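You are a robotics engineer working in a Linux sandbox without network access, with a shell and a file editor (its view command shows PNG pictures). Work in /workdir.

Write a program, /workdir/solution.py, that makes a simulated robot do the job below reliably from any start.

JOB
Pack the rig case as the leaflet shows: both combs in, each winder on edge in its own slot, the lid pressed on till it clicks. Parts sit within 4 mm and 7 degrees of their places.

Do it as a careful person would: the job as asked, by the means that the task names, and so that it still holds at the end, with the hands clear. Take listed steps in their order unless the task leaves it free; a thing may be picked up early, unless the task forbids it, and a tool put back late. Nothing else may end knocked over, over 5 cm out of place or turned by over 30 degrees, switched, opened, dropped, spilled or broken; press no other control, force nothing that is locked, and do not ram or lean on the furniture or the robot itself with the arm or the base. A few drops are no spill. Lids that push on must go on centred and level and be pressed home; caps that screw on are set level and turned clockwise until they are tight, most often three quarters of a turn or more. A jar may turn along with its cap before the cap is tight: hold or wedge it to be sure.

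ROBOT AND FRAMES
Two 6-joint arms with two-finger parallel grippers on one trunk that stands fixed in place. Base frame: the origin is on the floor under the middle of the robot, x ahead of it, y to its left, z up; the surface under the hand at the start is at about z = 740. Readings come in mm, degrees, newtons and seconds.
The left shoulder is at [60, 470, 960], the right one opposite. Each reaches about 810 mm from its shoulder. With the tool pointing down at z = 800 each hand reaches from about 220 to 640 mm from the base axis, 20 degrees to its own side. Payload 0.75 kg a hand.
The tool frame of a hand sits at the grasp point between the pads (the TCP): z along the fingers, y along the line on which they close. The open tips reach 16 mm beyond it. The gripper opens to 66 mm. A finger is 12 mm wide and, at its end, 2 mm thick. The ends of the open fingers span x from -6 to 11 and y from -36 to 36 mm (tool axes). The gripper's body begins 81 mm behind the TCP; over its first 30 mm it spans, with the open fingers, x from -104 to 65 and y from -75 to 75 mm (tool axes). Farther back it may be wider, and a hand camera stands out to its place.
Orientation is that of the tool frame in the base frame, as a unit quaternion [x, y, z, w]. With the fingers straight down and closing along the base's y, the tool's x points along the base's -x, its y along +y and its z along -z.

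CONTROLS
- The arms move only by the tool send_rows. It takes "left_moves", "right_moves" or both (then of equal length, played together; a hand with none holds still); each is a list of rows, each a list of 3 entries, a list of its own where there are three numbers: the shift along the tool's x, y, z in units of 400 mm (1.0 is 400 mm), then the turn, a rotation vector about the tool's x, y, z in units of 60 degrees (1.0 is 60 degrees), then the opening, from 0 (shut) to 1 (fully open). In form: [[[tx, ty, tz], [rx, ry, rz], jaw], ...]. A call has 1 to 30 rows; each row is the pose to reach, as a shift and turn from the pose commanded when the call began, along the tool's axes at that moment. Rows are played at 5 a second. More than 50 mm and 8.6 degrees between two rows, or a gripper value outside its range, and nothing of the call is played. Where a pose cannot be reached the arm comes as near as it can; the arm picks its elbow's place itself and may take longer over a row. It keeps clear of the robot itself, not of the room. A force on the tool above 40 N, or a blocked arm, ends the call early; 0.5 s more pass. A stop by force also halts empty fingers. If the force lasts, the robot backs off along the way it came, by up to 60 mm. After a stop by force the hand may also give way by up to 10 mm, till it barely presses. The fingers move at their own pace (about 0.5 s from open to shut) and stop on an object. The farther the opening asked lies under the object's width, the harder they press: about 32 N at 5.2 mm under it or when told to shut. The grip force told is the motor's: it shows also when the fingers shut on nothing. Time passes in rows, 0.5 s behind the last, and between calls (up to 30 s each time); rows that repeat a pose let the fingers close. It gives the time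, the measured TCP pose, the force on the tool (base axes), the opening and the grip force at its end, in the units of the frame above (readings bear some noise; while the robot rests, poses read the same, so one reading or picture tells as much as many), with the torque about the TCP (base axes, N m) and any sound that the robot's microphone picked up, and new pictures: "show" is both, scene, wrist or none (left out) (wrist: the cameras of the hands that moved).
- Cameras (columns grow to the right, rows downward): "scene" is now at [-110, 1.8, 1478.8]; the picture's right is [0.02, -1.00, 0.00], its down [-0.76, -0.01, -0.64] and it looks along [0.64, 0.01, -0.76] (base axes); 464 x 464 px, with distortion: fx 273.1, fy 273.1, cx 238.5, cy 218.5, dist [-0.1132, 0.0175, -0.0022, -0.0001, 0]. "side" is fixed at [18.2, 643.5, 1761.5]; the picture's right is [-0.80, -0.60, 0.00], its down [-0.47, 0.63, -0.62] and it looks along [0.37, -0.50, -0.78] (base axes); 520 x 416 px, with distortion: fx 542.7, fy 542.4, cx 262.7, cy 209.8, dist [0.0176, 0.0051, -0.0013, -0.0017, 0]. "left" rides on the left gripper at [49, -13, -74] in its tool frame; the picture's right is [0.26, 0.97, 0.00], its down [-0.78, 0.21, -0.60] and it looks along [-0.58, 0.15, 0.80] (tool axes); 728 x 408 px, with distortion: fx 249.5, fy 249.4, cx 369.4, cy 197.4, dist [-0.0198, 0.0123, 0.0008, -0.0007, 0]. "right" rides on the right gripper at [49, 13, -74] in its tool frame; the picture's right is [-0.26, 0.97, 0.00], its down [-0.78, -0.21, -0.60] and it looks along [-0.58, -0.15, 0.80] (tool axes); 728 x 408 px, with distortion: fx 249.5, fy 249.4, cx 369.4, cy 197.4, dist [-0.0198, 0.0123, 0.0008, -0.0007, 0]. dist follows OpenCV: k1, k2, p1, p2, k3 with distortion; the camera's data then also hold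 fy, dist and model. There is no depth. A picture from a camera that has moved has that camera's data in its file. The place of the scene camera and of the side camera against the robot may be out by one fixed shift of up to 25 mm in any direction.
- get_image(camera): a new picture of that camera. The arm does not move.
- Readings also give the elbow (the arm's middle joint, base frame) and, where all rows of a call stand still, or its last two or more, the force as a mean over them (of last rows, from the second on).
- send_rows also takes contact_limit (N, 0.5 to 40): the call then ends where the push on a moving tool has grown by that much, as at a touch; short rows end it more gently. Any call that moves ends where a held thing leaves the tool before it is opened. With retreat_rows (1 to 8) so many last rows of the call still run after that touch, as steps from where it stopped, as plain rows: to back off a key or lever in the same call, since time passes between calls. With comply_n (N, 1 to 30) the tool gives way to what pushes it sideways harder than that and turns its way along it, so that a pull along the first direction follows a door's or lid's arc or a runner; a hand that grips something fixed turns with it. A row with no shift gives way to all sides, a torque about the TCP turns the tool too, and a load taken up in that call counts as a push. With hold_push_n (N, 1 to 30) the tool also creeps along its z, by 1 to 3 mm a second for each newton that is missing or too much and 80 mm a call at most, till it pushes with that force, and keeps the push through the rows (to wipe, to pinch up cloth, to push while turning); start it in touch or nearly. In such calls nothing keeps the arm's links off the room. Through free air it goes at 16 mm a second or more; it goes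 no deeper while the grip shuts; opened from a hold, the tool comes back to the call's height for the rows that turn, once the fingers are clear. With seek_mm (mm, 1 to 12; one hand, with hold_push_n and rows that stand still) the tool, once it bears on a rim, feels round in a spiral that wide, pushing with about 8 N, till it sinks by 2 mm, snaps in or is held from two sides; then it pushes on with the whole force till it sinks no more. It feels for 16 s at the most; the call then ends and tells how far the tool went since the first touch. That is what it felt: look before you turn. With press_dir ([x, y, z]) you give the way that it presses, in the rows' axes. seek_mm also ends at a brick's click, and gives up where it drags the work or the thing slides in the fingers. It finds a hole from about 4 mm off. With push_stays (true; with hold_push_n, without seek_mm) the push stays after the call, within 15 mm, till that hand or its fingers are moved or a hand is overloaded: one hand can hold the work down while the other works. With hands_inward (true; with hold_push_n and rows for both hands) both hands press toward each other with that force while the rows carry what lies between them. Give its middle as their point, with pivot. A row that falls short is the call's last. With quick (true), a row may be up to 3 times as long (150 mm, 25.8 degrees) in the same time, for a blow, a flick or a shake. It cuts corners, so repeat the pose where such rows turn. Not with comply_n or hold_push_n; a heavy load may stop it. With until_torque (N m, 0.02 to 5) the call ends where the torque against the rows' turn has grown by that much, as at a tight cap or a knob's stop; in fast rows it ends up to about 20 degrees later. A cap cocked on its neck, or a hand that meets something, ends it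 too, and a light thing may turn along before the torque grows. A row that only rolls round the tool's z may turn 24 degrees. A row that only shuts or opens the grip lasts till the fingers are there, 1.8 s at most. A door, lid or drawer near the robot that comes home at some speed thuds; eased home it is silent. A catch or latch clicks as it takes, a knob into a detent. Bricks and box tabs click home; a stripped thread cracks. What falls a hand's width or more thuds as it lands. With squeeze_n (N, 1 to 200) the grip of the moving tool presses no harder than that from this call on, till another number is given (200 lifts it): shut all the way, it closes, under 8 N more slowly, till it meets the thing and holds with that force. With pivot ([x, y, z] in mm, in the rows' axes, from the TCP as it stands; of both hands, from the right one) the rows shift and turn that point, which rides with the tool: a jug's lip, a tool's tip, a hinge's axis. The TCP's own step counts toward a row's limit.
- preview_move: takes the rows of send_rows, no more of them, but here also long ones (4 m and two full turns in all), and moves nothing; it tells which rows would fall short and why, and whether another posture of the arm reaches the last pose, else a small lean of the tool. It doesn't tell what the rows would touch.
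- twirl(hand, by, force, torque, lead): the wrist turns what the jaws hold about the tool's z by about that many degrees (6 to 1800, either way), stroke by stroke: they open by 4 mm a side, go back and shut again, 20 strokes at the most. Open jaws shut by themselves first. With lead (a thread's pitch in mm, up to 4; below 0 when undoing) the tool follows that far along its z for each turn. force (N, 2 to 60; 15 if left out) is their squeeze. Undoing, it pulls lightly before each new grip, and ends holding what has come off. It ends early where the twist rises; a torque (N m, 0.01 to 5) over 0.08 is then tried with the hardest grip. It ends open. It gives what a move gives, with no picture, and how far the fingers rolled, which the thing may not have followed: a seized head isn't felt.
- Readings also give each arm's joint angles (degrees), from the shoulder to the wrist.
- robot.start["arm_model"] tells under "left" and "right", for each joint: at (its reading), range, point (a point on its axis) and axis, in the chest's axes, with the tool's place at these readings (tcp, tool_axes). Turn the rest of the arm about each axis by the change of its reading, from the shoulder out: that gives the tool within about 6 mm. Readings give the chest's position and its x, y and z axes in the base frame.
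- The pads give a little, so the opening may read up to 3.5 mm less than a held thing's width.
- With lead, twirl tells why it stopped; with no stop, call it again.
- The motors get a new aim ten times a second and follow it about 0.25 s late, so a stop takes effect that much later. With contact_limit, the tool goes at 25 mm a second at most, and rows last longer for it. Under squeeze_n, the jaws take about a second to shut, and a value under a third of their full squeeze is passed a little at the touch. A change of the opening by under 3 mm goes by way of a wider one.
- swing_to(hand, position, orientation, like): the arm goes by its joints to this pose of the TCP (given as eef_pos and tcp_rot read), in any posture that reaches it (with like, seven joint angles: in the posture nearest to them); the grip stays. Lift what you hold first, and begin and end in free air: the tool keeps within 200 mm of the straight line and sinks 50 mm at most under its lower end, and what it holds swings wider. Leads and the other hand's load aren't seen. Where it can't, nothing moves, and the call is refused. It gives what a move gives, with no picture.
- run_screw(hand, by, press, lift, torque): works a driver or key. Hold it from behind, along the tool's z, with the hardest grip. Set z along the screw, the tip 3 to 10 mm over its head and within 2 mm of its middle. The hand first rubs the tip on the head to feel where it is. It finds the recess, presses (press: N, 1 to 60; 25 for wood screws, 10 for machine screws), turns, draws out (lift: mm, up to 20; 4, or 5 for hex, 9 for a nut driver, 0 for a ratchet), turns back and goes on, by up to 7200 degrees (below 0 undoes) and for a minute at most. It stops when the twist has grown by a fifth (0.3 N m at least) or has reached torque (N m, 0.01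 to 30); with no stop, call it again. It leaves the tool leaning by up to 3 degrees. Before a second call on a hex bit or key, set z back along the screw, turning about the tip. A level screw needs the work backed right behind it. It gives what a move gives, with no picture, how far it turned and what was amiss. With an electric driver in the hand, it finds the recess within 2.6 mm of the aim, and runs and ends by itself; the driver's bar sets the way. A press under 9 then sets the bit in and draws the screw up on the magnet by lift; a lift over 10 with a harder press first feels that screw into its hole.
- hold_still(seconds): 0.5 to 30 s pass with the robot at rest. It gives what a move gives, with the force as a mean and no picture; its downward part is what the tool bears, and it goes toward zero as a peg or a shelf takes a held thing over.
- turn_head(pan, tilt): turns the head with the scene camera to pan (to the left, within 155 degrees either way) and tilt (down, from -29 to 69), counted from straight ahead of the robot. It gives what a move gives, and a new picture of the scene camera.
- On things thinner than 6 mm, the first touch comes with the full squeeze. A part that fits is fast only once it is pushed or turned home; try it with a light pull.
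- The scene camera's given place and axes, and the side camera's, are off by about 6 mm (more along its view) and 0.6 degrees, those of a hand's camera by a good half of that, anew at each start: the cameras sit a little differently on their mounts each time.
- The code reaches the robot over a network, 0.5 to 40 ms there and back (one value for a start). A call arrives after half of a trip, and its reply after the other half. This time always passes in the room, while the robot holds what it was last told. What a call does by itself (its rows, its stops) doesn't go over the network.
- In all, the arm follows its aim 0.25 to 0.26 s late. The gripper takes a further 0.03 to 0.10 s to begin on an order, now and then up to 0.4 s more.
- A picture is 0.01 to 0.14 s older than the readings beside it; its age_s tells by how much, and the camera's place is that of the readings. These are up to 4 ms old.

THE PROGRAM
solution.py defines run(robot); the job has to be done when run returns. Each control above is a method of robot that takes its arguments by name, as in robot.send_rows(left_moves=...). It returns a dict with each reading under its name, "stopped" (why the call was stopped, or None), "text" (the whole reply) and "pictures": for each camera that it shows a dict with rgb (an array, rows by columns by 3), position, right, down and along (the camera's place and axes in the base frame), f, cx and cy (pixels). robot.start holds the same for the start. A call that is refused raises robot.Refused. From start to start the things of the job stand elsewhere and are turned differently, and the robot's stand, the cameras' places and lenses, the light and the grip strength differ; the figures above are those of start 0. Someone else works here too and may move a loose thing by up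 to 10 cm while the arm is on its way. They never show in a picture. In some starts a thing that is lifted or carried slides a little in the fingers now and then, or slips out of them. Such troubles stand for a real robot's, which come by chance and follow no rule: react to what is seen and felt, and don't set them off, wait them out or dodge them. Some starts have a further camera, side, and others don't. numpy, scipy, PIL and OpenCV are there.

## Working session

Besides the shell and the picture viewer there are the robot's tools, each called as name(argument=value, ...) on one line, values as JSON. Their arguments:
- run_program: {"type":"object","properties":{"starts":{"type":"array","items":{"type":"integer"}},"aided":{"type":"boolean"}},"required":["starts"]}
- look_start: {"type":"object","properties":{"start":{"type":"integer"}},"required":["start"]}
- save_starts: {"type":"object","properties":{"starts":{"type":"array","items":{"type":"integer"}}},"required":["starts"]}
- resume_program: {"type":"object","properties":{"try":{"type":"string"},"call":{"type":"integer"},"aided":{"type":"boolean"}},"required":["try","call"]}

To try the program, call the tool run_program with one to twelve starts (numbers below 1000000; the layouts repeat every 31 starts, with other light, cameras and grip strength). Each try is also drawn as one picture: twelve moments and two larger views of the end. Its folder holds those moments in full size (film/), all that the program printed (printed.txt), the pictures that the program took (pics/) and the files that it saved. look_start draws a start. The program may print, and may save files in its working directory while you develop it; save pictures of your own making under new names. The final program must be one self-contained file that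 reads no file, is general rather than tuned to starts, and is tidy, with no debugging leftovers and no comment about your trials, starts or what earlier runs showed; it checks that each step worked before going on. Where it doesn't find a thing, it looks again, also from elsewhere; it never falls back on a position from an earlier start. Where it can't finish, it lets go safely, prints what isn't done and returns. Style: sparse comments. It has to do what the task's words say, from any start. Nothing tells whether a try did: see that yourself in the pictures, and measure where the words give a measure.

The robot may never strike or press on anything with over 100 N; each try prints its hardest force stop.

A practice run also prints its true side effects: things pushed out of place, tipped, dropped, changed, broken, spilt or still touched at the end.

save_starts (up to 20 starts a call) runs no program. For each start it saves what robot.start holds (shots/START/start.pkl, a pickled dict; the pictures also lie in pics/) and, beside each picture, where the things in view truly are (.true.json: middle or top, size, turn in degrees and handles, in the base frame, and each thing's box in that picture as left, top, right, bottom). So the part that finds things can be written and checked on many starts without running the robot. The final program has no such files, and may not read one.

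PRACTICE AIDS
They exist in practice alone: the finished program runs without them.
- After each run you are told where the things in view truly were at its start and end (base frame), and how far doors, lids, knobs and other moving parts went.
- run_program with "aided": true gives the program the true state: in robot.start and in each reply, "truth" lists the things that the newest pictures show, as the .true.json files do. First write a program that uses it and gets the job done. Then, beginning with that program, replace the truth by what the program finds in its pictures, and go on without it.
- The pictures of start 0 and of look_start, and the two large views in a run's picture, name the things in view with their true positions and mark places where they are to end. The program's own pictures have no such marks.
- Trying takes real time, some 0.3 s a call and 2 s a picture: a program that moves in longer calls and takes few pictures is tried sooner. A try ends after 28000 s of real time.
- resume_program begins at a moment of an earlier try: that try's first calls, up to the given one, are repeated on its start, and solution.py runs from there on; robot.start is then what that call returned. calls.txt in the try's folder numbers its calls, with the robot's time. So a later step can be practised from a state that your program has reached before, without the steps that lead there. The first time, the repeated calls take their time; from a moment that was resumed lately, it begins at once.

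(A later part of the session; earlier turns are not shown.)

run_program(starts=[18610,15510,21710,24810,27910,18611,18612,18613,18614,18615,18616,18617])

```text
start 18610: the program ran to its end; ended at 851 s after 568 calls; force stops 0; side effects: none; picture: runs/033_start18610/film.png
truly, at the start (base frame, mm): slotted comb middle [428.0, 57.0, 760.0], turned -167.0 degrees; long red winder middle [524.0, 307.0, 767.0], turned -90.0 degrees; long yellow winder middle [570.0, 307.0, 767.0], turned -90.0 degrees; long blue winder middle [386.0, 323.0, 767.0], turned 86.0 degrees; long orange winder middle [701.0, 172.0, 755.0], turned -89.0 degrees; long green winder middle [478.0, 307.0, 767.0], turned -90.0 degrees; slotted comb middle [349.0, 34.0, 748.0], turned -176.0 degrees; short blue winder middle [724.0, 294.0, 755.0], turned 99.0 degrees; short green winder middle [650.0, 185.0, 767.0], turned -90.0 degrees; short orange winder middle [512.0, 185.0, 767.0], turned -90.0 degrees; short red winder middle [387.0, 218.0, 767.0], turned -15.0 degrees; short yellow winder middle [558.0, 185.0, 767.0], turned -90.0 degrees; case lid middle [567.0, -338.0, 777.0], turned 24.0 degrees; case kit board middle [532.0, -5.0, 750.0], turned -90.0 degrees; rig case middle [557.0, -5.0, 764.0], turned -90.0 degrees
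truly, at the end (base frame, mm): slotted comb middle [557.0, 40.0, 764.0], turned -90.0 degrees; long red winder middle [505.0, 42.0, 774.0], turned -89.0 degrees; long yellow winder middle [531.0, 39.0, 774.0], turned -90.0 degrees; long blue winder middle [556.0, 40.0, 774.0], turned 90.0 degrees; long orange winder middle [583.0, 39.0, 774.0], turned -90.0 degrees; long green winder middle [608.0, 39.0, 774.0], turned -89.0 degrees; slotted comb middle [556.0, -74.0, 764.0], turned 90.0 degrees; short blue winder middle [505.0, -73.0, 774.0], turned -91.0 degrees; short green winder middle [530.0, -74.0, 774.0], turned -90.0 degrees; short orange winder middle [556.0, -74.0, 774.0], turned -90.0 degrees; short red winder middle [583.0, -73.0, 774.0], turned 90.0 degrees; short yellow winder middle [609.0, -75.0, 774.0], turned -90.0 degrees; case lid middle [557.0, -5.0, 796.0], turned 90.0 degrees; red boot sock middle [577.0, 481.0, 743.0], its own corners (two of the hem, then the upper outer ends) [[758.0, 438.0, 746.0], [583.0, 565.0, 741.0], [382.0, 466.0, 742.0], [420.0, 400.0, 746.0]], the middle of its top edge [605.0, 470.0, 742.0], 100% lying open; red boot sock middle [577.0, 544.0, 745.0], its own corners (two of the hem, then the upper outer ends) [[757.0, 501.0, 748.0], [583.0, 628.0, 743.0], [384.0, 528.0, 743.0], [420.0, 465.0, 752.0]], the middle of its top edge [605.0, 534.0, 746.0], 100% lying open
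The case is packed and its lid has clicked.

start 15510: the program ran to its end; ended at 780 s after 548 calls; force stops 0; side effects: none; picture: runs/033_start15510/film.png
truly, at the start (base frame, mm): slotted comb middle [428.0, 57.0, 760.0], turned -167.0 degrees; long red winder middle [524.0, 307.0, 767.0], turned -90.0 degrees; long yellow winder middle [570.0, 307.0, 767.0], turned -90.0 degrees; long blue winder middle [386.0, 323.0, 767.0], turned 86.0 degrees; long orange winder middle [701.0, 172.0, 755.0], turned -89.0 degrees; long green winder middle [478.0, 307.0, 767.0], turned -90.0 degrees; slotted comb middle [349.0, 34.0, 748.0], turned -176.0 degrees; short blue winder middle [724.0, 294.0, 755.0], turned 99.0 degrees; short green winder middle [650.0, 185.0, 767.0], turned -90.0 degrees; short orange winder middle [512.0, 185.0, 767.0], turned -90.0 degrees; short red winder middle [387.0, 218.0, 767.0], turned -15.0 degrees; short yellow winder middle [558.0, 185.0, 767.0], turned -90.0 degrees; case lid middle [567.0, -338.0, 777.0], turned 24.0 degrees; case kit board middle [532.0, -5.0, 750.0], turned -90.0 degrees; rig case middle [557.0, -5.0, 764.0], turned -90.0 degrees; red boot sock middle [577.0, 544.0, 745.0], its own corners (two of the hem, then the upper outer ends) [[757.0, 501.0, 748.0], [583.0, 628.0, 743.0], [384.0, 528.0, 743.0], [420.0, 465.0, 752.0]], the middle of its top edge [605.0, 534.0, 746.0], 100% lying open
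truly, at the end (base frame, mm): slotted comb middle [557.0, 41.0, 764.0], turned -90.0 degrees; long red winder middle [506.0, 43.0, 774.0], turned -90.0 degrees; long yellow winder middle [532.0, 41.0, 774.0], turned -89.0 degrees; long blue winder middle [558.0, 40.0, 774.0], turned 91.0 degrees; long orange winder middle [583.0, 41.0, 774.0], turned -91.0 degrees; long green winder middle [610.0, 39.0, 774.0], turned -91.0 degrees; slotted comb middle [557.0, -73.0, 764.0], turned 90.0 degrees; short blue winder middle [505.0, -73.0, 774.0], turned 91.0 degrees; short green winder middle [531.0, -72.0, 774.0], turned -90.0 degrees; short orange winder middle [557.0, -72.0, 774.0], turned -90.0 degrees; short red winder middle [583.0, -73.0, 774.0], turned 90.0 degrees; short yellow winder middle [609.0, -73.0, 774.0], turned -90.0 degrees; case lid middle [558.0, -4.0, 795.0], turned 90.0 degrees; red boot sock middle [577.0, 481.0, 743.0], its own corners (two of the hem, then the upper outer ends) [[758.0, 438.0, 746.0], [583.0, 565.0, 741.0], [382.0, 466.0, 742.0], [420.0, 400.0, 746.0]], the middle of its top edge [605.0, 470.0, 742.0], 100% lying open; red boot sock middle [577.0, 544.0, 745.0], its own corners (two of the hem, then the upper outer ends) [[757.0, 501.0, 748.0], [583.0, 628.0, 743.0], [384.0, 528.0, 743.0], [420.0, 465.0, 752.0]], the middle of its top edge [605.0, 534.0, 746.0], 100% lying open
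lid: out of reach
The case is packed and its lid has clicked.

start 21710: the program ran to its end; ended at 802 s after 538 calls; force stops 0; side effects: none; picture: runs/033_start21710/film.png
truly, at the start (base frame, mm): slotted comb middle [428.0, 57.0, 760.0], turned -167.0 degrees; long red winder middle [524.0, 307.0, 767.0], turned -90.0 degrees; long yellow winder middle [570.0, 307.0, 767.0], turned -90.0 degrees; long blue winder middle [386.0, 323.0, 767.0], turned 86.0 degrees; long orange winder middle [701.0, 172.0, 755.0], turned -89.0 degrees; long green winder middle [478.0, 307.0, 767.0], turned -90.0 degrees; slotted comb middle [349.0, 34.0, 748.0], turned -176.0 degrees; short blue winder middle [724.0, 294.0, 755.0], turned 99.0 degrees; short green winder middle [650.0, 185.0, 767.0], turned -90.0 degrees; short orange winder middle [512.0, 185.0, 767.0], turned -90.0 degrees; short red winder middle [387.0, 218.0, 767.0], turned -15.0 degrees; short yellow winder middle [558.0, 185.0, 767.0], turned -90.0 degrees; case lid middle [567.0, -338.0, 777.0], turned 24.0 degrees; case kit board middle [532.0, -5.0, 750.0], turned -90.0 degrees; rig case middle [557.0, -5.0, 764.0], turned -90.0 degrees; red boot sock middle [577.0, 481.0, 743.0], its own corners (two of the hem, then the upper outer ends) [[758.0, 437.0, 746.0], [583.0, 565.0, 741.0], [383.0, 466.0, 742.0], [420.0, 400.0, 746.0]], the middle of its top edge [605.0, 469.0, 742.0], 100% lying open
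truly, at the end (base frame, mm): slotted comb middle [557.0, 41.0, 764.0], turned -90.0 degrees; long red winder middle [505.0, 41.0, 774.0], turned -90.0 degrees; long yellow winder middle [531.0, 40.0, 774.0], turned -90.0 degrees; long blue winder middle [557.0, 41.0, 774.0], turned 90.0 degrees; long orange winder middle [583.0, 39.0, 774.0], turned -90.0 degrees; long green winder middle [609.0, 40.0, 774.0], turned -90.0 degrees; slotted comb middle [558.0, -74.0, 764.0], turned 90.0 degrees; short blue winder middle [506.0, -74.0, 774.0], turned 91.0 degrees; short green winder middle [532.0, -73.0, 774.0], turned -90.0 degrees; short orange winder middle [558.0, -75.0, 774.0], turned -90.0 degrees; short red winder middle [584.0, -75.0, 774.0], turned 90.0 degrees; short yellow winder middle [610.0, -75.0, 774.0], turned -90.0 degrees; case lid middle [558.0, -4.0, 796.0], turned 90.0 degrees; red boot sock middle [577.0, 481.0, 743.0], its own corners (two of the hem, then the upper outer ends) [[758.0, 437.0, 746.0], [583.0, 565.0, 741.0], [383.0, 466.0, 742.0], [420.0, 400.0, 746.0]], the middle of its top edge [605.0, 469.0, 742.0], 100% lying open; red boot sock middle [577.0, 544.0, 745.0], its own corners (two of the hem, then the upper outer ends) [[758.0, 500.0, 748.0], [584.0, 628.0, 743.0], [384.0, 528.0, 743.0], [420.0, 465.0, 752.0]], the middle of its top edge [605.0, 533.0, 746.0], 100% lying open
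The case is packed and its lid has clicked.

start 24810: the program ran to its end; ended at 857 s after 570 calls; force stops 0; side effects: none; picture: runs/033_start24810/film.png
truly, at the start (base frame, mm): slotted comb middle [428.0, 57.0, 760.0], turned -167.0 degrees; long red winder middle [524.0, 307.0, 767.0], turned -90.0 degrees; long yellow winder middle [570.0, 307.0, 767.0], turned -90.0 degrees; long blue winder middle [386.0, 323.0, 767.0], turned 86.0 degrees; long orange winder middle [701.0, 172.0, 755.0], turned -89.0 degrees; long green winder middle [478.0, 307.0, 767.0], turned -90.0 degrees; slotted comb middle [349.0, 34.0, 748.0], turned -176.0 degrees; short blue winder middle [724.0, 294.0, 755.0], turned 99.0 degrees; short green winder middle [650.0, 185.0, 767.0], turned -90.0 degrees; short orange winder middle [512.0, 185.0, 767.0], turned -90.0 degrees; short red winder middle [387.0, 218.0, 767.0], turned -15.0 degrees; short yellow winder middle [558.0, 185.0, 767.0], turned -90.0 degrees; case lid middle [567.0, -338.0, 777.0], turned 24.0 degrees; case kit board middle [532.0, -5.0, 750.0], turned -90.0 degrees; rig case middle [557.0, -5.0, 764.0], turned -90.0 degrees; red boot sock middle [577.0, 481.0, 743.0], its own corners (two of the hem, then the upper outer ends) [[758.0, 437.0, 746.0], [583.0, 565.0, 741.0], [383.0, 466.0, 742.0], [420.0, 400.0, 746.0]], the middle of its top edge [605.0, 469.0, 742.0], 100% lying open
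truly, at the end (base frame, mm): slotted comb middle [558.0, 41.0, 764.0], turned -90.0 degrees; long red winder middle [506.0, 39.0, 774.0], turned -90.0 degrees; long yellow winder middle [533.0, 42.0, 774.0], turned -90.0 degrees; long blue winder middle [558.0, 40.0, 774.0], turned 90.0 degrees; long orange winder middle [584.0, 41.0, 774.0], turned -91.0 degrees; long green winder middle [610.0, 39.0, 774.0], turned -90.0 degrees; slotted comb middle [557.0, -73.0, 764.0], turned 90.0 degrees; short blue winder middle [505.0, -73.0, 774.0], turned -90.0 degrees; short green winder middle [531.0, -74.0, 774.0], turned -90.0 degrees; short orange winder middle [557.0, -73.0, 774.0], turned -90.0 degrees; short red winder middle [583.0, -73.0, 774.0], turned 90.0 degrees; short yellow winder middle [609.0, -72.0, 774.0], turned -90.0 degrees; case lid middle [558.0, -4.0, 796.0], turned 90.0 degrees; red boot sock middle [577.0, 481.0, 743.0], its own corners (two of the hem, then the upper outer ends) [[758.0, 437.0, 746.0], [583.0, 565.0, 741.0], [383.0, 466.0, 742.0], [420.0, 400.0, 746.0]], the middle of its top edge [605.0, 469.0, 742.0], 100% lying open; red boot sock middle [577.0, 544.0, 745.0], its own corners (two of the hem, then the upper outer ends) [[758.0, 500.0, 748.0], [584.0, 628.0, 743.0], [384.0, 528.0, 743.0], [420.0, 465.0, 752.0]], the middle of its top edge [605.0, 533.0, 746.0], 100% lying open
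lid: out of reach
The case is packed and its lid has clicked.

start 27910: the program ran to its end; ended at 795 s after 545 calls; force stops 0; side effects: none; picture: runs/033_start27910/film.png
truly, at the start (base frame, mm): slotted comb middle [428.0, 57.0, 760.0], turned -167.0 degrees; long red winder middle [524.0, 307.0, 767.0], turned -90.0 degrees; long yellow winder middle [570.0, 307.0, 767.0], turned -90.0 degrees; long blue winder middle [386.0, 323.0, 767.0], turned 86.0 degrees; long orange winder middle [701.0, 172.0, 755.0], turned -89.0 degrees; long green winder middle [478.0, 307.0, 767.0], turned -90.0 degrees; slotted comb middle [349.0, 34.0, 748.0], turned -176.0 degrees; short blue winder middle [724.0, 294.0, 755.0], turned 99.0 degrees; short green winder middle [650.0, 185.0, 767.0], turned -90.0 degrees; short orange winder middle [512.0, 185.0, 767.0], turned -90.0 degrees; short red winder middle [387.0, 218.0, 767.0], turned -15.0 degrees; short yellow winder middle [558.0, 185.0, 767.0], turned -90.0 degrees; case lid middle [567.0, -338.0, 777.0], turned 24.0 degrees; case kit board middle [532.0, -5.0, 750.0], turned -90.0 degrees; rig case middle [557.0, -5.0, 764.0], turned -90.0 degrees; red boot sock middle [577.0, 544.0, 745.0], its own corners (two of the hem, then the upper outer ends) [[758.0, 500.0, 748.0], [584.0, 628.0, 743.0], [384.0, 528.0, 743.0], [420.0, 465.0, 752.0]], the middle of its top edge [605.0, 533.0, 746.0], 100% lying open
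truly, at the end (base frame, mm): slotted comb middle [558.0, 41.0, 764.0], turned -90.0 degrees; long red winder middle [506.0, 39.0, 774.0], turned -90.0 degrees; long yellow winder middle [532.0, 40.0, 774.0], turned -90.0 degrees; long blue winder middle [558.0, 39.0, 774.0], turned 90.0 degrees; long orange winder middle [584.0, 40.0, 774.0], turned -90.0 degrees; long green winder middle [610.0, 39.0, 774.0], turned -90.0 degrees; slotted comb middle [558.0, -73.0, 764.0], turned 90.0 degrees; short blue winder middle [507.0, -74.0, 774.0], turned 90.0 degrees; short green winder middle [532.0, -73.0, 774.0], turned -90.0 degrees; short orange winder middle [559.0, -72.0, 774.0], turned -90.0 degrees; short red winder middle [584.0, -73.0, 774.0], turned 90.0 degrees; short yellow winder middle [610.0, -73.0, 774.0], turned -90.0 degrees; case lid middle [558.0, -4.0, 795.0], turned 90.0 degrees; red boot sock middle [577.0, 481.0, 743.0], its own corners (two of the hem, then the upper outer ends) [[758.0, 437.0, 746.0], [583.0, 565.0, 741.0], [383.0, 466.0, 742.0], [420.0, 400.0, 746.0]], the middle of its top edge [605.0, 469.0, 742.0], 100% lying open; red boot sock middle [577.0, 544.0, 745.0], its own corners (two of the hem, then the upper outer ends) [[758.0, 500.0, 748.0], [584.0, 628.0, 743.0], [384.0, 528.0, 743.0], [420.0, 465.0, 752.0]], the middle of its top edge [605.0, 533.0, 746.0], 100% lying open
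The case is packed and its lid has clicked.

start 18611: the program ran to its end; ended at 821 s after 512 calls; force stops 0; side effects: none; picture: runs/033_start18611/film.png
truly, at the start (base frame, mm): slotted comb middle [314.0, 51.0, 760.0], turned 0.0 degrees; long red winder middle [495.0, 103.0, 767.0], turned 0.0 degrees; long yellow winder middle [470.0, 257.0, 767.0], turned -90.0 degrees; long blue winder middle [332.0, 257.0, 767.0], turned -90.0 degrees; long orange winder middle [516.0, 257.0, 767.0], turned -90.0 degrees; long green winder middle [378.0, 257.0, 767.0], turned -90.0 degrees; slotted comb middle [314.0, -121.0, 760.0], turned 0.0 degrees; short blue winder middle [623.0, 275.0, 745.0], turned -105.0 degrees; short green winder middle [276.0, 295.0, 767.0], turned 116.0 degrees; short orange winder middle [412.0, 135.0, 767.0], turned -90.0 degrees; short red winder middle [243.0, 96.0, 745.0], turned -74.0 degrees; short yellow winder middle [347.0, 46.0, 767.0], turned -90.0 degrees; case lid middle [490.0, -357.0, 777.0], turned 164.0 degrees; case kit board middle [432.0, -55.0, 750.0], turned -90.0 degrees; rig case middle [457.0, -55.0, 764.0], turned -90.0 degrees; red boot sock middle [477.0, 431.0, 743.0], its own corners (two of the hem, then the upper outer ends) [[658.0, 388.0, 746.0], [483.0, 515.0, 741.0], [282.0, 416.0, 742.0], [320.0, 350.0, 746.0]], the middle of its top edge [505.0, 420.0, 742.0], 100% lying open
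truly, at the end (base frame, mm): slotted comb middle [458.0, -10.0, 764.0], turned 90.0 degrees; long red winder middle [406.0, -10.0, 774.0], turned -90.0 degrees; long yellow winder middle [432.0, -10.0, 774.0], turned -90.0 degrees; long blue winder middle [458.0, -11.0, 774.0], turned -90.0 degrees; long orange winder middle [484.0, -9.0, 774.0], turned -89.0 degrees; long green winder middle [510.0, -10.0, 774.0], turned 90.0 degrees; slotted comb middle [458.0, -124.0, 764.0], turned -90.0 degrees; short blue winder middle [406.0, -124.0, 774.0], turned 90.0 degrees; short green winder middle [432.0, -126.0, 774.0], turned -90.0 degrees; short orange winder middle [458.0, -125.0, 774.0], turned -90.0 degrees; short red winder middle [483.0, -124.0, 774.0], turned 91.0 degrees; short yellow winder middle [510.0, -123.0, 774.0], turned -90.0 degrees; case lid middle [458.0, -55.0, 796.0], turned -90.0 degrees; red boot sock middle [477.0, 494.0, 745.0], its own corners (two of the hem, then the upper outer ends) [[657.0, 451.0, 748.0], [483.0, 578.0, 743.0], [284.0, 478.0, 743.0], [320.0, 415.0, 752.0]], the middle of its top edge [505.0, 483.0, 746.0], 100% lying open; red boot sock middle [477.0, 431.0, 743.0], its own corners (two of the hem, then the upper outer ends) [[658.0, 388.0, 746.0], [483.0, 515.0, 741.0], [282.0, 416.0, 742.0], [320.0, 350.0, 746.0]], the middle of its top edge [505.0, 420.0, 742.0], 100% lying open
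comb: not where it was
comb: slipped out of the fingers
The case is packed and its lid has clicked.

start 18612: the program ran to its end; ended at 737 s after 482 calls; force stops 0; side effects: none; picture: runs/033_start18612/film.png
truly, at the start (base frame, mm): slotted comb middle [247.0, -225.0, 755.0], turned 179.0 degrees; long red winder middle [424.0, 207.0, 767.0], turned -90.0 degrees; long yellow winder middle [470.0, 207.0, 767.0], turned -90.0 degrees; long blue winder middle [297.0, 220.0, 767.0], turned 75.0 degrees; long orange winder middle [516.0, 207.0, 767.0], turned -90.0 degrees; long green winder middle [260.0, -21.0, 755.0], turned -89.0 degrees; slotted comb middle [314.0, -171.0, 760.0], turned 0.0 degrees; short blue winder middle [578.0, 243.0, 767.0], turned 34.0 degrees; short green winder middle [576.0, 17.0, 767.0], turned 66.0 degrees; short orange winder middle [412.0, 85.0, 767.0], turned -90.0 degrees; short red winder middle [366.0, 85.0, 767.0], turned -90.0 degrees; short yellow winder middle [458.0, 85.0, 767.0], turned -90.0 degrees; case lid middle [410.0, -438.0, 777.0], turned 21.0 degrees; case kit board middle [432.0, -105.0, 750.0], turned -90.0 degrees; rig case middle [457.0, -105.0, 764.0], turned -90.0 degrees; case leaflet middle [723.0, -106.0, 873.0], turned -87.0 degrees
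truly, at the end (base frame, mm): slotted comb middle [457.0, -174.0, 764.0], turned 90.0 degrees; long red winder middle [405.0, -60.0, 774.0], turned 90.0 degrees; long yellow winder middle [432.0, -61.0, 774.0], turned -90.0 degrees; long blue winder middle [457.0, -58.0, 774.0], turned -90.0 degrees; long orange winder middle [484.0, -60.0, 774.0], turned -90.0 degrees; long green winder middle [510.0, -59.0, 774.0], turned -90.0 degrees; slotted comb middle [458.0, -59.0, 764.0], turned 90.0 degrees; short blue winder middle [405.0, -174.0, 774.0], turned 90.0 degrees; short green winder middle [432.0, -174.0, 774.0], turned -90.0 degrees; short orange winder middle [458.0, -175.0, 774.0], turned -90.0 degrees; short red winder middle [483.0, -174.0, 774.0], turned -89.0 degrees; short yellow winder middle [509.0, -174.0, 774.0], turned -90.0 degrees; case lid middle [458.0, -105.0, 796.0], turned -90.0 degrees; red boot sock middle [477.0, 444.0, 745.0], its own corners (two of the hem, then the upper outer ends) [[658.0, 400.0, 748.0], [484.0, 528.0, 743.0], [284.0, 428.0, 743.0], [320.0, 365.0, 752.0]], the middle of its top edge [505.0, 433.0, 746.0], 100% lying open; red boot sock middle [477.0, 381.0, 743.0], its own corners (two of the hem, then the upper outer ends) [[658.0, 337.0, 746.0], [483.0, 465.0, 741.0], [283.0, 366.0, 742.0], [320.0, 300.0, 746.0]], the middle of its top edge [505.0, 369.0, 742.0], 100% lying open
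The case is packed and its lid has clicked.

start 18613: the program ran to its end; ended at 692 s after 470 calls; force stops 0; side effects: none; picture: runs/033_start18613/film.png
truly, at the start (base frame, mm): slotted comb middle [338.0, 166.0, 760.0], turned -160.0 degrees; long red winder middle [474.0, 357.0, 767.0], turned -90.0 degrees; long yellow winder middle [520.0, 357.0, 767.0], turned -90.0 degrees; long blue winder middle [345.0, 339.0, 767.0], turned -34.0 degrees; long orange winder middle [566.0, 357.0, 767.0], turned -90.0 degrees; long green winder middle [428.0, 357.0, 767.0], turned -90.0 degrees; slotted comb middle [364.0, -21.0, 760.0], turned 0.0 degrees; short blue winder middle [554.0, 235.0, 767.0], turned -90.0 degrees; short green winder middle [397.0, 146.0, 767.0], turned 91.0 degrees; short orange winder middle [624.0, 176.0, 767.0], turned 73.0 degrees; short red winder middle [609.0, 330.0, 767.0], turned -119.0 degrees; short yellow winder middle [638.0, 400.0, 767.0], turned -178.0 degrees; case lid middle [509.0, -259.0, 777.0], turned 151.0 degrees; rig case middle [507.0, 45.0, 764.0], turned -90.0 degrees; case kit board middle [482.0, 45.0, 750.0], turned -90.0 degrees
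truly, at the end (base frame, mm): slotted comb middle [507.0, 90.0, 764.0], turned 90.0 degrees; long red winder middle [455.0, 91.0, 774.0], turned -91.0 degrees; long yellow winder middle [481.0, 90.0, 774.0], turned -91.0 degrees; long blue winder middle [507.0, 92.0, 774.0], turned 89.0 degrees; long orange winder middle [533.0, 89.0, 774.0], turned -91.0 degrees; long green winder middle [559.0, 89.0, 774.0], turned -90.0 degrees; slotted comb middle [507.0, -25.0, 764.0], turned -90.0 degrees; short blue winder middle [455.0, -26.0, 774.0], turned -90.0 degrees; short green winder middle [481.0, -25.0, 774.0], turned 90.0 degrees; short orange winder middle [507.0, -26.0, 774.0], turned 90.0 degrees; short red winder middle [533.0, -27.0, 774.0], turned 89.0 degrees; short yellow winder middle [559.0, -25.0, 774.0], turned -90.0 degrees; case lid middle [508.0, 44.0, 795.0], turned 90.0 degrees; red boot sock middle [527.0, 531.0, 743.0], its own corners (two of the hem, then the upper outer ends) [[708.0, 487.0, 746.0], [533.0, 615.0, 741.0], [333.0, 516.0, 742.0], [370.0, 450.0, 746.0]], the middle of its top edge [555.0, 519.0, 742.0], 100% lying open; red boot sock middle [527.0, 594.0, 745.0], its own corners (two of the hem, then the upper outer ends) [[708.0, 550.0, 748.0], [534.0, 678.0, 743.0], [334.0, 578.0, 743.0], [370.0, 515.0, 752.0]], the middle of its top edge [555.0, 583.0, 746.0], 100% lying open
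lid: slipped out of the fingers
The case is packed and its lid has clicked.

start 18614: the program ran to its end; ended at 888 s after 571 calls; force stops 0; side effects: none; picture: runs/033_start18614/film.png
truly, at the start (base frame, mm): slotted comb middle [364.0, 1.0, 760.0], turned 0.0 degrees; long red winder middle [474.0, 207.0, 767.0], turned -90.0 degrees; long yellow winder middle [520.0, 207.0, 767.0], turned -90.0 degrees; long blue winder middle [348.0, 217.0, 767.0], turned -99.0 degrees; long orange winder middle [566.0, 207.0, 767.0], turned -90.0 degrees; long green winder middle [445.0, 147.0, 767.0], turned 86.0 degrees; slotted comb middle [364.0, -171.0, 760.0], turned 0.0 degrees; short blue winder middle [628.0, 240.0, 767.0], turned 57.0 degrees; short green winder middle [302.0, 107.0, 755.0], turned -84.0 degrees; short orange winder middle [623.0, 71.0, 767.0], turned 90.0 degrees; short red winder middle [416.0, 85.0, 767.0], turned -90.0 degrees; short yellow winder middle [519.0, 50.0, 767.0], turned 175.0 degrees; case lid middle [426.0, -414.0, 777.0], turned -164.0 degrees; rig case middle [507.0, -105.0, 764.0], turned -90.0 degrees; case kit board middle [482.0, -105.0, 750.0], turned -90.0 degrees; red boot sock middle [527.0, 381.0, 743.0], its own corners (two of the hem, then the upper outer ends) [[708.0, 337.0, 746.0], [533.0, 465.0, 741.0], [333.0, 366.0, 742.0], [370.0, 300.0, 746.0]], the middle of its top edge [555.0, 369.0, 742.0], 100% lying open
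truly, at the end (base frame, mm): slotted comb middle [507.0, -58.0, 764.0], turned -90.0 degrees; long red winder middle [455.0, -58.0, 774.0], turned -90.0 degrees; long yellow winder middle [481.0, -59.0, 774.0], turned -90.0 degrees; long blue winder middle [506.0, -60.0, 774.0], turned -91.0 degrees; long orange winder middle [533.0, -57.0, 774.0], turned 89.0 degrees; long green winder middle [558.0, -59.0, 774.0], turned -89.0 degrees; slotted comb middle [506.0, -173.0, 764.0], turned -90.0 degrees; short blue winder middle [454.0, -173.0, 774.0], turned 90.0 degrees; short green winder middle [480.0, -174.0, 774.0], turned 90.0 degrees; short orange winder middle [506.0, -173.0, 774.0], turned -90.0 degrees; short red winder middle [532.0, -172.0, 774.0], turned -90.0 degrees; short yellow winder middle [558.0, -173.0, 774.0], turned 90.0 degrees; case lid middle [507.0, -104.0, 795.0], turned 90.0 degrees; red boot sock middle [527.0, 444.0, 745.0], its own corners (two of the hem, then the upper outer ends) [[708.0, 400.0, 748.0], [534.0, 528.0, 743.0], [334.0, 428.0, 743.0], [370.0, 365.0, 752.0]], the middle of its top edge [555.0, 433.0, 746.0], 100% lying open; red boot sock middle [527.0, 381.0, 743.0], its own corners (two of the hem, then the upper outer ends) [[708.0, 337.0, 746.0], [533.0, 465.0, 741.0], [333.0, 366.0, 742.0], [370.0, 300.0, 746.0]], the middle of its top edge [555.0, 369.0, 742.0], 100% lying open
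The case is packed and its lid has clicked.

start 18615: the program ran to its end; ended at 769 s after 523 calls; force stops 0; side effects: none; picture: runs/033_start18615/film.png
truly, at the start (base frame, mm): slotted comb middle [364.0, 1.0, 760.0], turned 0.0 degrees; long red winder middle [474.0, 207.0, 767.0], turned -90.0 degrees; long yellow winder middle [520.0, 207.0, 767.0], turned -90.0 degrees; long blue winder middle [382.0, 207.0, 767.0], turned -90.0 degrees; long orange winder middle [566.0, 207.0, 767.0], turned -90.0 degrees; long green winder middle [428.0, 207.0, 767.0], turned -90.0 degrees; slotted comb middle [334.0, -187.0, 760.0], turned -16.0 degrees; short blue winder middle [554.0, 85.0, 767.0], turned -90.0 degrees; short green winder middle [641.0, 185.0, 767.0], turned 14.0 degrees; short orange winder middle [462.0, 85.0, 767.0], turned -90.0 degrees; short red winder middle [640.0, -43.0, 767.0], turned 77.0 degrees; short yellow winder middle [630.0, 256.0, 767.0], turned -134.0 degrees; case lid middle [482.0, -360.0, 777.0], turned 0.0 degrees; rig case middle [507.0, -105.0, 764.0], turned -90.0 degrees; case kit board middle [482.0, -105.0, 750.0], turned -90.0 degrees
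truly, at the end (base frame, mm): slotted comb middle [508.0, -59.0, 764.0], turned -90.0 degrees; long red winder middle [456.0, -60.0, 774.0], turned -90.0 degrees; long yellow winder middle [482.0, -59.0, 774.0], turned -90.0 degrees; long blue winder middle [508.0, -61.0, 774.0], turned -90.0 degrees; long orange winder middle [534.0, -59.0, 774.0], turned -91.0 degrees; long green winder middle [560.0, -58.0, 774.0], turned -90.0 degrees; slotted comb middle [507.0, -173.0, 764.0], turned 90.0 degrees; short blue winder middle [455.0, -173.0, 774.0], turned 89.0 degrees; short green winder middle [481.0, -173.0, 774.0], turned 90.0 degrees; short orange winder middle [507.0, -173.0, 774.0], turned -90.0 degrees; short red winder middle [533.0, -172.0, 774.0], turned 90.0 degrees; short yellow winder middle [559.0, -173.0, 774.0], turned -90.0 degrees; case lid middle [508.0, -104.0, 795.0], turned -90.0 degrees; red boot sock middle [527.0, 444.0, 745.0], its own corners (two of the hem, then the upper outer ends) [[708.0, 400.0, 748.0], [534.0, 528.0, 743.0], [334.0, 428.0, 743.0], [370.0, 365.0, 752.0]], the middle of its top edge [555.0, 433.0, 746.0], 100% lying open; red boot sock middle [527.0, 381.0, 743.0], its own corners (two of the hem, then the upper outer ends) [[708.0, 337.0, 746.0], [533.0, 465.0, 741.0], [333.0, 366.0, 742.0], [370.0, 300.0, 746.0]], the middle of its top edge [555.0, 369.0, 742.0], 100% lying open
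The case is packed and its lid has clicked.

start 18616: the program ran to its end; ended at 1941 s after 1105 calls; force stops 0; side effects: none; picture: runs/033_start18616/film.png
truly, at the start (base frame, mm): slotted comb middle [404.0, -40.0, 760.0], turned -166.0 degrees; long red winder middle [524.0, 157.0, 767.0], turned -90.0 degrees; long yellow winder middle [570.0, 157.0, 767.0], turned -90.0 degrees; long blue winder middle [432.0, 157.0, 767.0], turned -90.0 degrees; long orange winder middle [657.0, 186.0, 767.0], turned -15.0 degrees; long green winder middle [478.0, 157.0, 767.0], turned -90.0 degrees; slotted comb middle [398.0, -207.0, 760.0], turned 175.0 degrees; short blue winder middle [662.0, 133.0, 767.0], turned 16.0 degrees; short green winder middle [650.0, 35.0, 767.0], turned -90.0 degrees; short orange winder middle [462.0, 68.0, 767.0], turned -1.0 degrees; short red winder middle [384.0, 129.0, 767.0], turned -120.0 degrees; short yellow winder middle [680.0, -114.0, 767.0], turned 129.0 degrees; case lid middle [530.0, -470.0, 777.0], turned 24.0 degrees; case kit board middle [532.0, -155.0, 750.0], turned -90.0 degrees; rig case middle [557.0, -155.0, 764.0], turned -90.0 degrees; red boot sock middle [577.0, 394.0, 745.0], its own corners (two of the hem, then the upper outer ends) [[757.0, 351.0, 748.0], [583.0, 478.0, 743.0], [384.0, 378.0, 743.0], [420.0, 315.0, 752.0]], the middle of its top edge [605.0, 384.0, 746.0], 100% lying open
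truly, at the end (base frame, mm): slotted comb middle [558.0, -109.0, 764.0], turned 90.0 degrees; long red winder middle [506.0, -111.0, 774.0], turned -90.0 degrees; long yellow winder middle [532.0, -111.0, 774.0], turned -90.0 degrees; long blue winder middle [443.0, -279.0, 767.0], turned -91.0 degrees; long orange winder middle [412.0, -149.0, 767.0], turned -89.0 degrees; long green winder middle [610.0, -98.0, 782.0], turned -90.0 degrees; slotted comb middle [558.0, -223.0, 764.0], turned -90.0 degrees; short blue winder middle [662.0, 133.0, 767.0], turned 16.0 degrees; short green winder middle [427.0, -7.0, 767.0], turned -90.0 degrees; short orange winder middle [462.0, 68.0, 767.0], turned -1.0 degrees; short red winder middle [384.0, 129.0, 767.0], turned -120.0 degrees; short yellow winder middle [680.0, -114.0, 767.0], turned 129.0 degrees; case lid middle [530.0, -470.0, 777.0], turned 24.0 degrees; red boot sock middle [577.0, 394.0, 745.0], its own corners (two of the hem, then the upper outer ends) [[757.0, 351.0, 748.0], [583.0, 478.0, 743.0], [384.0, 378.0, 743.0], [420.0, 315.0, 752.0]], the middle of its top edge [605.0, 384.0, 746.0], 100% lying open; red boot sock middle [577.0, 331.0, 743.0], its own corners (two of the hem, then the upper outer ends) [[758.0, 288.0, 746.0], [583.0, 415.0, 741.0], [382.0, 316.0, 742.0], [420.0, 250.0, 746.0]], the middle of its top edge [605.0, 320.0, 742.0], 100% lying open
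long green winder: does not sit right
long orange winder: does not sit right
long blue winder: does not sit right
comb: not where it was
long green winder: does not sit right
long green winder: does not sit right
Stopped: gave up on the comb. Not in place: comb, long orange winder, long green winder, long blue winder, short red winder, short orange winder, short yellow winder, short green winder, short blue winder, lid. The lid is not pressed home.

start 18617: the program ran to its end; ended at 835 s after 552 calls; force stops 0; side effects: none; picture: runs/033_start18617/film.png
truly, at the start (base frame, mm): slotted comb middle [364.0, 51.0, 760.0], turned 0.0 degrees; long red winder middle [474.0, 257.0, 767.0], turned -90.0 degrees; long yellow winder middle [520.0, 257.0, 767.0], turned -90.0 degrees; long blue winder middle [293.0, 27.0, 745.0], turned 97.0 degrees; long orange winder middle [566.0, 257.0, 767.0], turned -90.0 degrees; long green winder middle [428.0, 257.0, 767.0], turned -90.0 degrees; slotted comb middle [364.0, -121.0, 760.0], turned 0.0 degrees; short blue winder middle [640.0, 156.0, 767.0], turned -72.0 degrees; short green winder middle [600.0, 135.0, 767.0], turned -90.0 degrees; short orange winder middle [361.0, 161.0, 767.0], turned -169.0 degrees; short red winder middle [292.0, 252.0, 748.0], turned -125.0 degrees; short yellow winder middle [508.0, 135.0, 767.0], turned -90.0 degrees; case lid middle [469.0, -377.0, 777.0], turned -157.0 degrees; case kit board middle [482.0, -55.0, 750.0], turned -90.0 degrees; rig case middle [507.0, -55.0, 764.0], turned -90.0 degrees
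truly, at the end (base frame, mm): slotted comb middle [508.0, -10.0, 764.0], turned -90.0 degrees; long red winder middle [456.0, -10.0, 774.0], turned -90.0 degrees; long yellow winder middle [481.0, -10.0, 774.0], turned -90.0 degrees; long blue winder middle [508.0, -10.0, 774.0], turned -89.0 degrees; long orange winder middle [534.0, -10.0, 774.0], turned -91.0 degrees; long green winder middle [560.0, -11.0, 774.0], turned -91.0 degrees; slotted comb middle [507.0, -124.0, 764.0], turned -90.0 degrees; short blue winder middle [455.0, -124.0, 774.0], turned -90.0 degrees; short green winder middle [481.0, -124.0, 774.0], turned -90.0 degrees; short orange winder middle [507.0, -124.0, 774.0], turned -90.0 degrees; short red winder middle [533.0, -124.0, 774.0], turned -90.0 degrees; short yellow winder middle [559.0, -124.0, 774.0], turned 91.0 degrees; case lid middle [508.0, -55.0, 796.0], turned 90.0 degrees; red boot sock middle [527.0, 494.0, 745.0], its own corners (two of the hem, then the upper outer ends) [[708.0, 450.0, 748.0], [534.0, 578.0, 743.0], [334.0, 478.0, 743.0], [370.0, 415.0, 752.0]], the middle of its top edge [555.0, 483.0, 746.0], 100% lying open; red boot sock middle [527.0, 431.0, 743.0], its own corners (two of the hem, then the upper outer ends) [[708.0, 387.0, 746.0], [533.0, 515.0, 741.0], [333.0, 416.0, 742.0], [370.0, 350.0, 746.0]], the middle of its top edge [555.0, 419.0, 742.0], 100% lying open
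The case is packed and its lid has clicked.
```

```bash
cd /workdir && grep -n "SAY\|PLAN\|released\|held" runs/033_start18616/log.txt | sed 's/ winder//; s/  */ /g' | cut -c1-170 | head -90
```

```text
74:[86 187s] PLAN comb at [-153.2 115. 8.6] right home cost 1.2 face 0 pad [13. 0. 1.5] pitch 16.0 skew [0. 0. 0.] goal [0. 45.6 12.5] lean 0.0
77:[89 196s] PLAN comb at [-153. 100.3 8.3] right home cost 1.2 face 0 pad [13. 0. 1.5] pitch 16.0 skew [0. 0. 0.] goal [0. 45.6 12.5] lean 0.0
89:[99 208s] held [0. 0. -0.]
111:[121 238s] released off [0.3 -1.5 0. 0.5 -0. 0.1]
112:[121 238s] PLAN comb at [-159.2 -68.4 7. ] right pass cost 3.2 face 2 pad [-13. -0. 1.5] pitch 16.0 skew [0. 0. 0.] goal [-175.6 135.1 85. ] lean 45.0
115:[123 243s] PLAN comb at [-159.2 -59.3 8.4] right home cost 1.2 face 0 pad [-13. 0. 1.5] pitch 16.0 skew [0. 0. 0.] goal [-0.2 -69.7 12.5] lean 0.0
127:[133 255s] held [-0. -0. -0.]
161:[162 294s] released off [-1.6 -2.2 1.2 -0.2 -0.6 -0.1]
162:[162 294s] PLAN long green at [-76.8 310.2 21.7] left aside cost 9.98 face 0 pad [0. 0. 8.] pitch 24.0 skew [0. 0. 0.] goal [-130. 120. 15.] lean 0.0
165:[165 302s] PLAN long green at [-79. 312.2 14.9] left aside cost 9.98 face 0 pad [0. 0. 8.] pitch 24.0 skew [0. 0. 0.] goal [-130. 120. 15.] lean 0.0
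177:[176 315s] held [-0. -1. -0.]
187:[186 327s] released off [-0.1 -1. 0.6 -0.4 -0.3 -0.4]
188:[186 327s] PLAN long green at [-130.1 119. 15.6] right home cost 4.29 face 0 pad [12. 0. 8.] pitch 40.0 skew [0. 0. 0.] goal [50.8 45.6 22.1] lean 4.06
191:[190 341s] PLAN long green at [-130.2 105.1 14.6] right home cost 4.29 face 0 pad [12. 0. 8.] pitch 40.0 skew [0. 0. 0.] goal [50.8 45.6 22.1] lean 4.06
203:[200 354s] held [0. 0. -0.]
234:[221 377s] released off [1. 0.5 9.4 3.1 0.8 0.1]
248:[229 395s] SAY long green: does not sit right
287:[257 466s] PLAN comb at [-0.8 -98. 12.7] right home cost 19.09 face 0 pad [13. -0. 5.5] pitch -0.0 skew [-5. 0. -0.] goal [-0.5 -69.5 12.6] lean 0.02
299:[269 488s] held [2. 0. -0.]
333:[301 532s] released off [-1.7 -1.4 1.5 -0.2 0.5 0.3]
353:[313 554s] PLAN comb at [-1.8 -77.6 14.5] right home cost 1.2 face 0 pad [13. -0. 1.5] pitch 16.0 skew [0. 0. 0.] goal [-0.7 -69.9 12.7] lean 0.08
365:[324 570s] held [0. -0. -0.]
386:[345 590s] released off [1.2 -0.1 0.1 0.3 -0.1 0.1]
387:[345 590s] PLAN long orange at [100.5 342.7 16.4] left aside cost 11.28 face 0 pad [0. 0. 8.] pitch 32.0 skew [0. 0. 0.] goal [-130. 120. 15.] lean 0.0
390:[350 606s] PLAN long orange at [100.2 341.6 15.9] left aside cost 11.39 face 0 pad [0. 0. 8.] pitch 32.0 skew [0. 0. 0.] goal [-130. 120. 15.] lean 0.0
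402:[360 618s] held [0. -1. 0.]
413:[373 641s] released off [0.8 -1.2 0.3 0.4 0.2 0.4]
414:[373 641s] PLAN long orange at [-129.2 118.8 15.3] right home cost 4.87 face 0 pad [24. 0. 8.] pitch 40.0 skew [0. 0. 0.] goal [24.7 43.8 22.1] lean 0.06
417:[377 655s] PLAN long orange at [-128.9 105.5 15. ] right home cost 4.87 face 0 pad [24. 0. 8.] pitch 40.0 skew [0. 0. 0.] goal [24.7 43.8 22.1] lean 0.06
429:[388 669s] held [-0. 1. -0.]
465:[409 696s] released off [0.5 -0.8 5.8 4.4 0.1 -0.4]
478:[417 716s] SAY long orange: does not sit right
500:[436 762s] PLAN comb at [0.4 -75.6 13.9] right home cost 1.2 face 0 pad [13. -0. 1.5] pitch 16.0 skew [0. 0. 0.] goal [0.5 -69.4 12.7] lean 0.07
512:[447 778s] held [0. -0. -0.]
530:[463 796s] released off [-0.9 -0.2 0.1 0.2 0.1 -0.1]
531:[463 796s] PLAN long green at [52.2 58.8 28.3] right aside cost 52.87 face 0 pad [12. -0. 12.] pitch 32.0 skew [0. -0. -8.] goal [-115. 60. 15.] lean 0.0
534:[467 809s] PLAN long green at [51.9 46.8 29.2] right aside cost 46.49 face 0 pad [36. 0. 12.] pitch -24.0 skew [-10. 0. -0.] goal [-115. 60. 15.] lean 0.0
546:[479 830s] held [0. -1. -0.]
557:[490 844s] released off [-0.5 0.2 0.5 -1.4 -0.5 0.4]
571:[500 860s] PLAN comb at [-0.5 -77.2 14. ] right home cost 1.2 face 0 pad [13. -0. 1.5] pitch 16.0 skew [0. 0. 0.] goal [0.4 -70. 12.7] lean 0.09
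583:[510 876s] held [0. 0. 0.]
604:[529 896s] released off [-0.1 -0.4 0.5 0.1 -0. -0.1]
605:[529 896s] PLAN long blue at [-125.1 312.4 15.7] right home cost 11.81 face 0 pad [48. 0. 8.] pitch 40.0 skew [5. -0.3 -8. ] goal [0.4 45.2 22.1] lean 0.05
637:[566 988s] PLAN long blue at [-124.9 298.7 15.5] right home cost 12.18 face 0 pad [48. 0. 8.] pitch 40.0 skew [5. -0. -0.] goal [0.4 45.2 22.1] lean 0.05
649:[578 1009s] held [0. 1. -0.]
676:[596 1030s] released off [0.1 0.2 7. -0.5 -1. 1.2]
688:[604 1049s] SAY long blue: does not sit right
700:[617 1085s] PLAN long orange at [27.4 47.3 24.2] right aside cost 13.28 face 0 pad [-36. 0. 8.] pitch 24.0 skew [5. -0. 0.] goal [-145. 0. 15.] lean 0.0
712:[629 1105s] held [-0. 7. -0.]
723:[640 1119s] released off [2.4 1.9 2. -0.2 0.7 -0.2]
724:[640 1119s] PLAN long blue at [0.8 61.6 29.6] right aside cost 6.28 face 0 pad [12. -0. 8.] pitch 24.0 skew [0. 0. 0.] goal [-115. -150. 15.] lean 0.0
755:[673 1198s] PLAN long blue at [11.3 88.9 34.3] right aside cost 6.15 face 0 pad [0. 0. 8.] pitch 32.0 skew [0. 0. 0.] goal [-115. -150. 15.] lean 0.0
758:[676 1208s] PLAN long blue at [10.7 76.6 36. ] right aside cost 5.97 face 0 pad [0. 0. 8.] pitch 24.0 skew [0. 0. 0.] goal [-115. -150. 15.] lean 0.0
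770:[686 1221s] held [-0. -2. 0.]
781:[697 1235s] released off [0.9 -0.1 0.4 -0.5 -0.4 -0.6]
813:[726 1302s] PLAN comb at [7.5 9. 23.1] right home cost 1.2 face 0 pad [-13. 0. 1.5] pitch 16.0 skew [0. 0. 0.] goal [-1.4 45.4 12.6] lean 0.1
825:[739 1326s] held [-0. -1. 0.]
861:[768 1363s] released off [1.3 -1.6 1.9 0.2 -0.1 -0.5]
869:[775 1381s] PLAN comb at [-0.9 -97.9 12.7] right home cost 18.41 face 0 pad [13. -0. 5.5] pitch 24.0 skew [-5. -0.7 16. ] goal [0.3 -68.5 12.7] lean 0.11
872:[779 1394s] SAY comb: not where it was
885:[793 1429s] PLAN comb at [0.1 -77.9 12.3] right home cost 1.48 face 0 pad [-13. 0. 1.5] pitch 8.0 skew [0. 0. 0.] goal [0.4 -68.4 12.7] lean 0.11
897:[804 1448s] held [-0. 0. -0.]
916:[824 1474s] released off [-0.8 -0.1 -0.2 0.1 0.2 -0.1]
917:[824 1474s] PLAN long orange at [-142.6 1.9 17. ] right aside cost 5.04 face 0 pad [0. 0. 8.] pitch 16.0 skew [0. 0. 0.] goal [-145. 0. 15.] lean 0.0
920:[826 1479s] PLAN long orange at [-143.1 8.7 16.2] right aside cost 5.06 face 0 pad [0. 0. 8.] pitch 16.0 skew [0. 0. 0.] goal [-145. 0. 15.] lean 0.0
932:[836 1492s] held [-0. -1. -0.]
943:[847 1504s] released off [-0.4 -1.3 0.5 -0.1 0.1 0.7]
965:[859 1526s] PLAN comb at [-1.1 -75.3 14.4] right home cost 1.48 face 0 pad [-13. 0. 1.5] pitch 8.0 skew [0. 0. 0.] goal [0. -68.6 12.7] lean 0.11
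971:[865 1540s] PLAN comb at [-0.1 -76.2 12.8] right home cost 1.48 face 0 pad [13. -0. 1.5] pitch 32.0 skew [0. 0. 0.] goal [0. -68.6 12.7] lean 0.11
975:[868 1550s] PLAN comb at [-1.3 -69.2 14.6] right home cost 1.48 face 0 pad [13. -0. 1.5] pitch 32.0 skew [0. 0. 0.] goal [0. -68.6 12.7] lean 0.11
987:[878 1563s] held [0. 0. -0.]
1007:[899 1586s] released off [0.5 -1.1 0.7 0.1 0.3 0.1]
1008:[899 1586s] PLAN long yellow at [13.3 312.2 16.7] left home cost 29.25 face 0 pad [48. 0. 8.] pitch 40.0 skew [0. 0. 0.] goal [-27.6 45.5 21.9] lean 12.07
1020:[911 1608s] held [-0. 1. 0.]
1041:[928 1628s] released off [3.8 0.6 1.8 3.7 1.3 2.8]
1050:[936 1649s] PLAN long red at [-32.6 312.3 16.3] left home cost 12.63 face 0 pad [48. 0. 8.] pitch 40.0 skew [0. 0. 0.] goal [-52.6 45.9 21.8] lean 4.09
1062:[946 1663s] held [-0. -1. 0.]
1083:[963 1683s] released off [2.3 -0.9 2. -2. 0.5 0.4]
1097:[975 1709s] PLAN long green at [-115.5 60. 15.4] right home cost 5.36 face 0 pad [-24. 0. 8.] pitch 32.0 skew [0. 0. 0.] goal [52.2 46.1 22. ] lean 4.08
1100:[978 1720s] PLAN long green at [-115.5 49.3 14.4] right home cost 5.64 face 0 pad [-24. 0. 8.] pitch 32.0 skew [0. 0. 0.] goal [52.2 46.1 22. ] lean 4.08
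1112:[989 1734s] held [-0. 1. -0.]
1143:[1005 1755s] released off [1.6 -3.4 7.4 6.3 1.8 0.2]
1155:[1012 1774s] SAY long green: does not sit right
1171:[1025 1801s] PLAN long green at [53.1 59.9 29. ] right home cost 5.96 face 0 pad [-24. 0. 8.] pitch 32.0 skew [-5. -0. 0.] goal [51.8 45.2 22. ] lean 4.09
1174:[1028 1812s] PLAN long green at [52.7 48.1 29. ] right home cost 5.57 face 0 pad [-24. 0. 8.] pitch 32.0 skew [-5. -0. 0.] goal [51.8 45.2 22. ] lean 4.09
1186:[1038 1825s] held [-0. 0. -0.]
1215:[1057 1845s] released off [2. 0.1 6.5 0.7 1.1 -0.7]
1228:[1065 1867s] SAY long green: does not sit right
1230:[1066 1869s] PLAN short green at [93.4 189.9 14.8] left aside cost 22.86 face 0 pad [24. 0. 8.] pitch 40.0 skew [-19.9 -2.8 15.8] goal [-130. 150. 15.] lean 0.0
1242:[1079 1892s] held [-0. 3. 0.]
```

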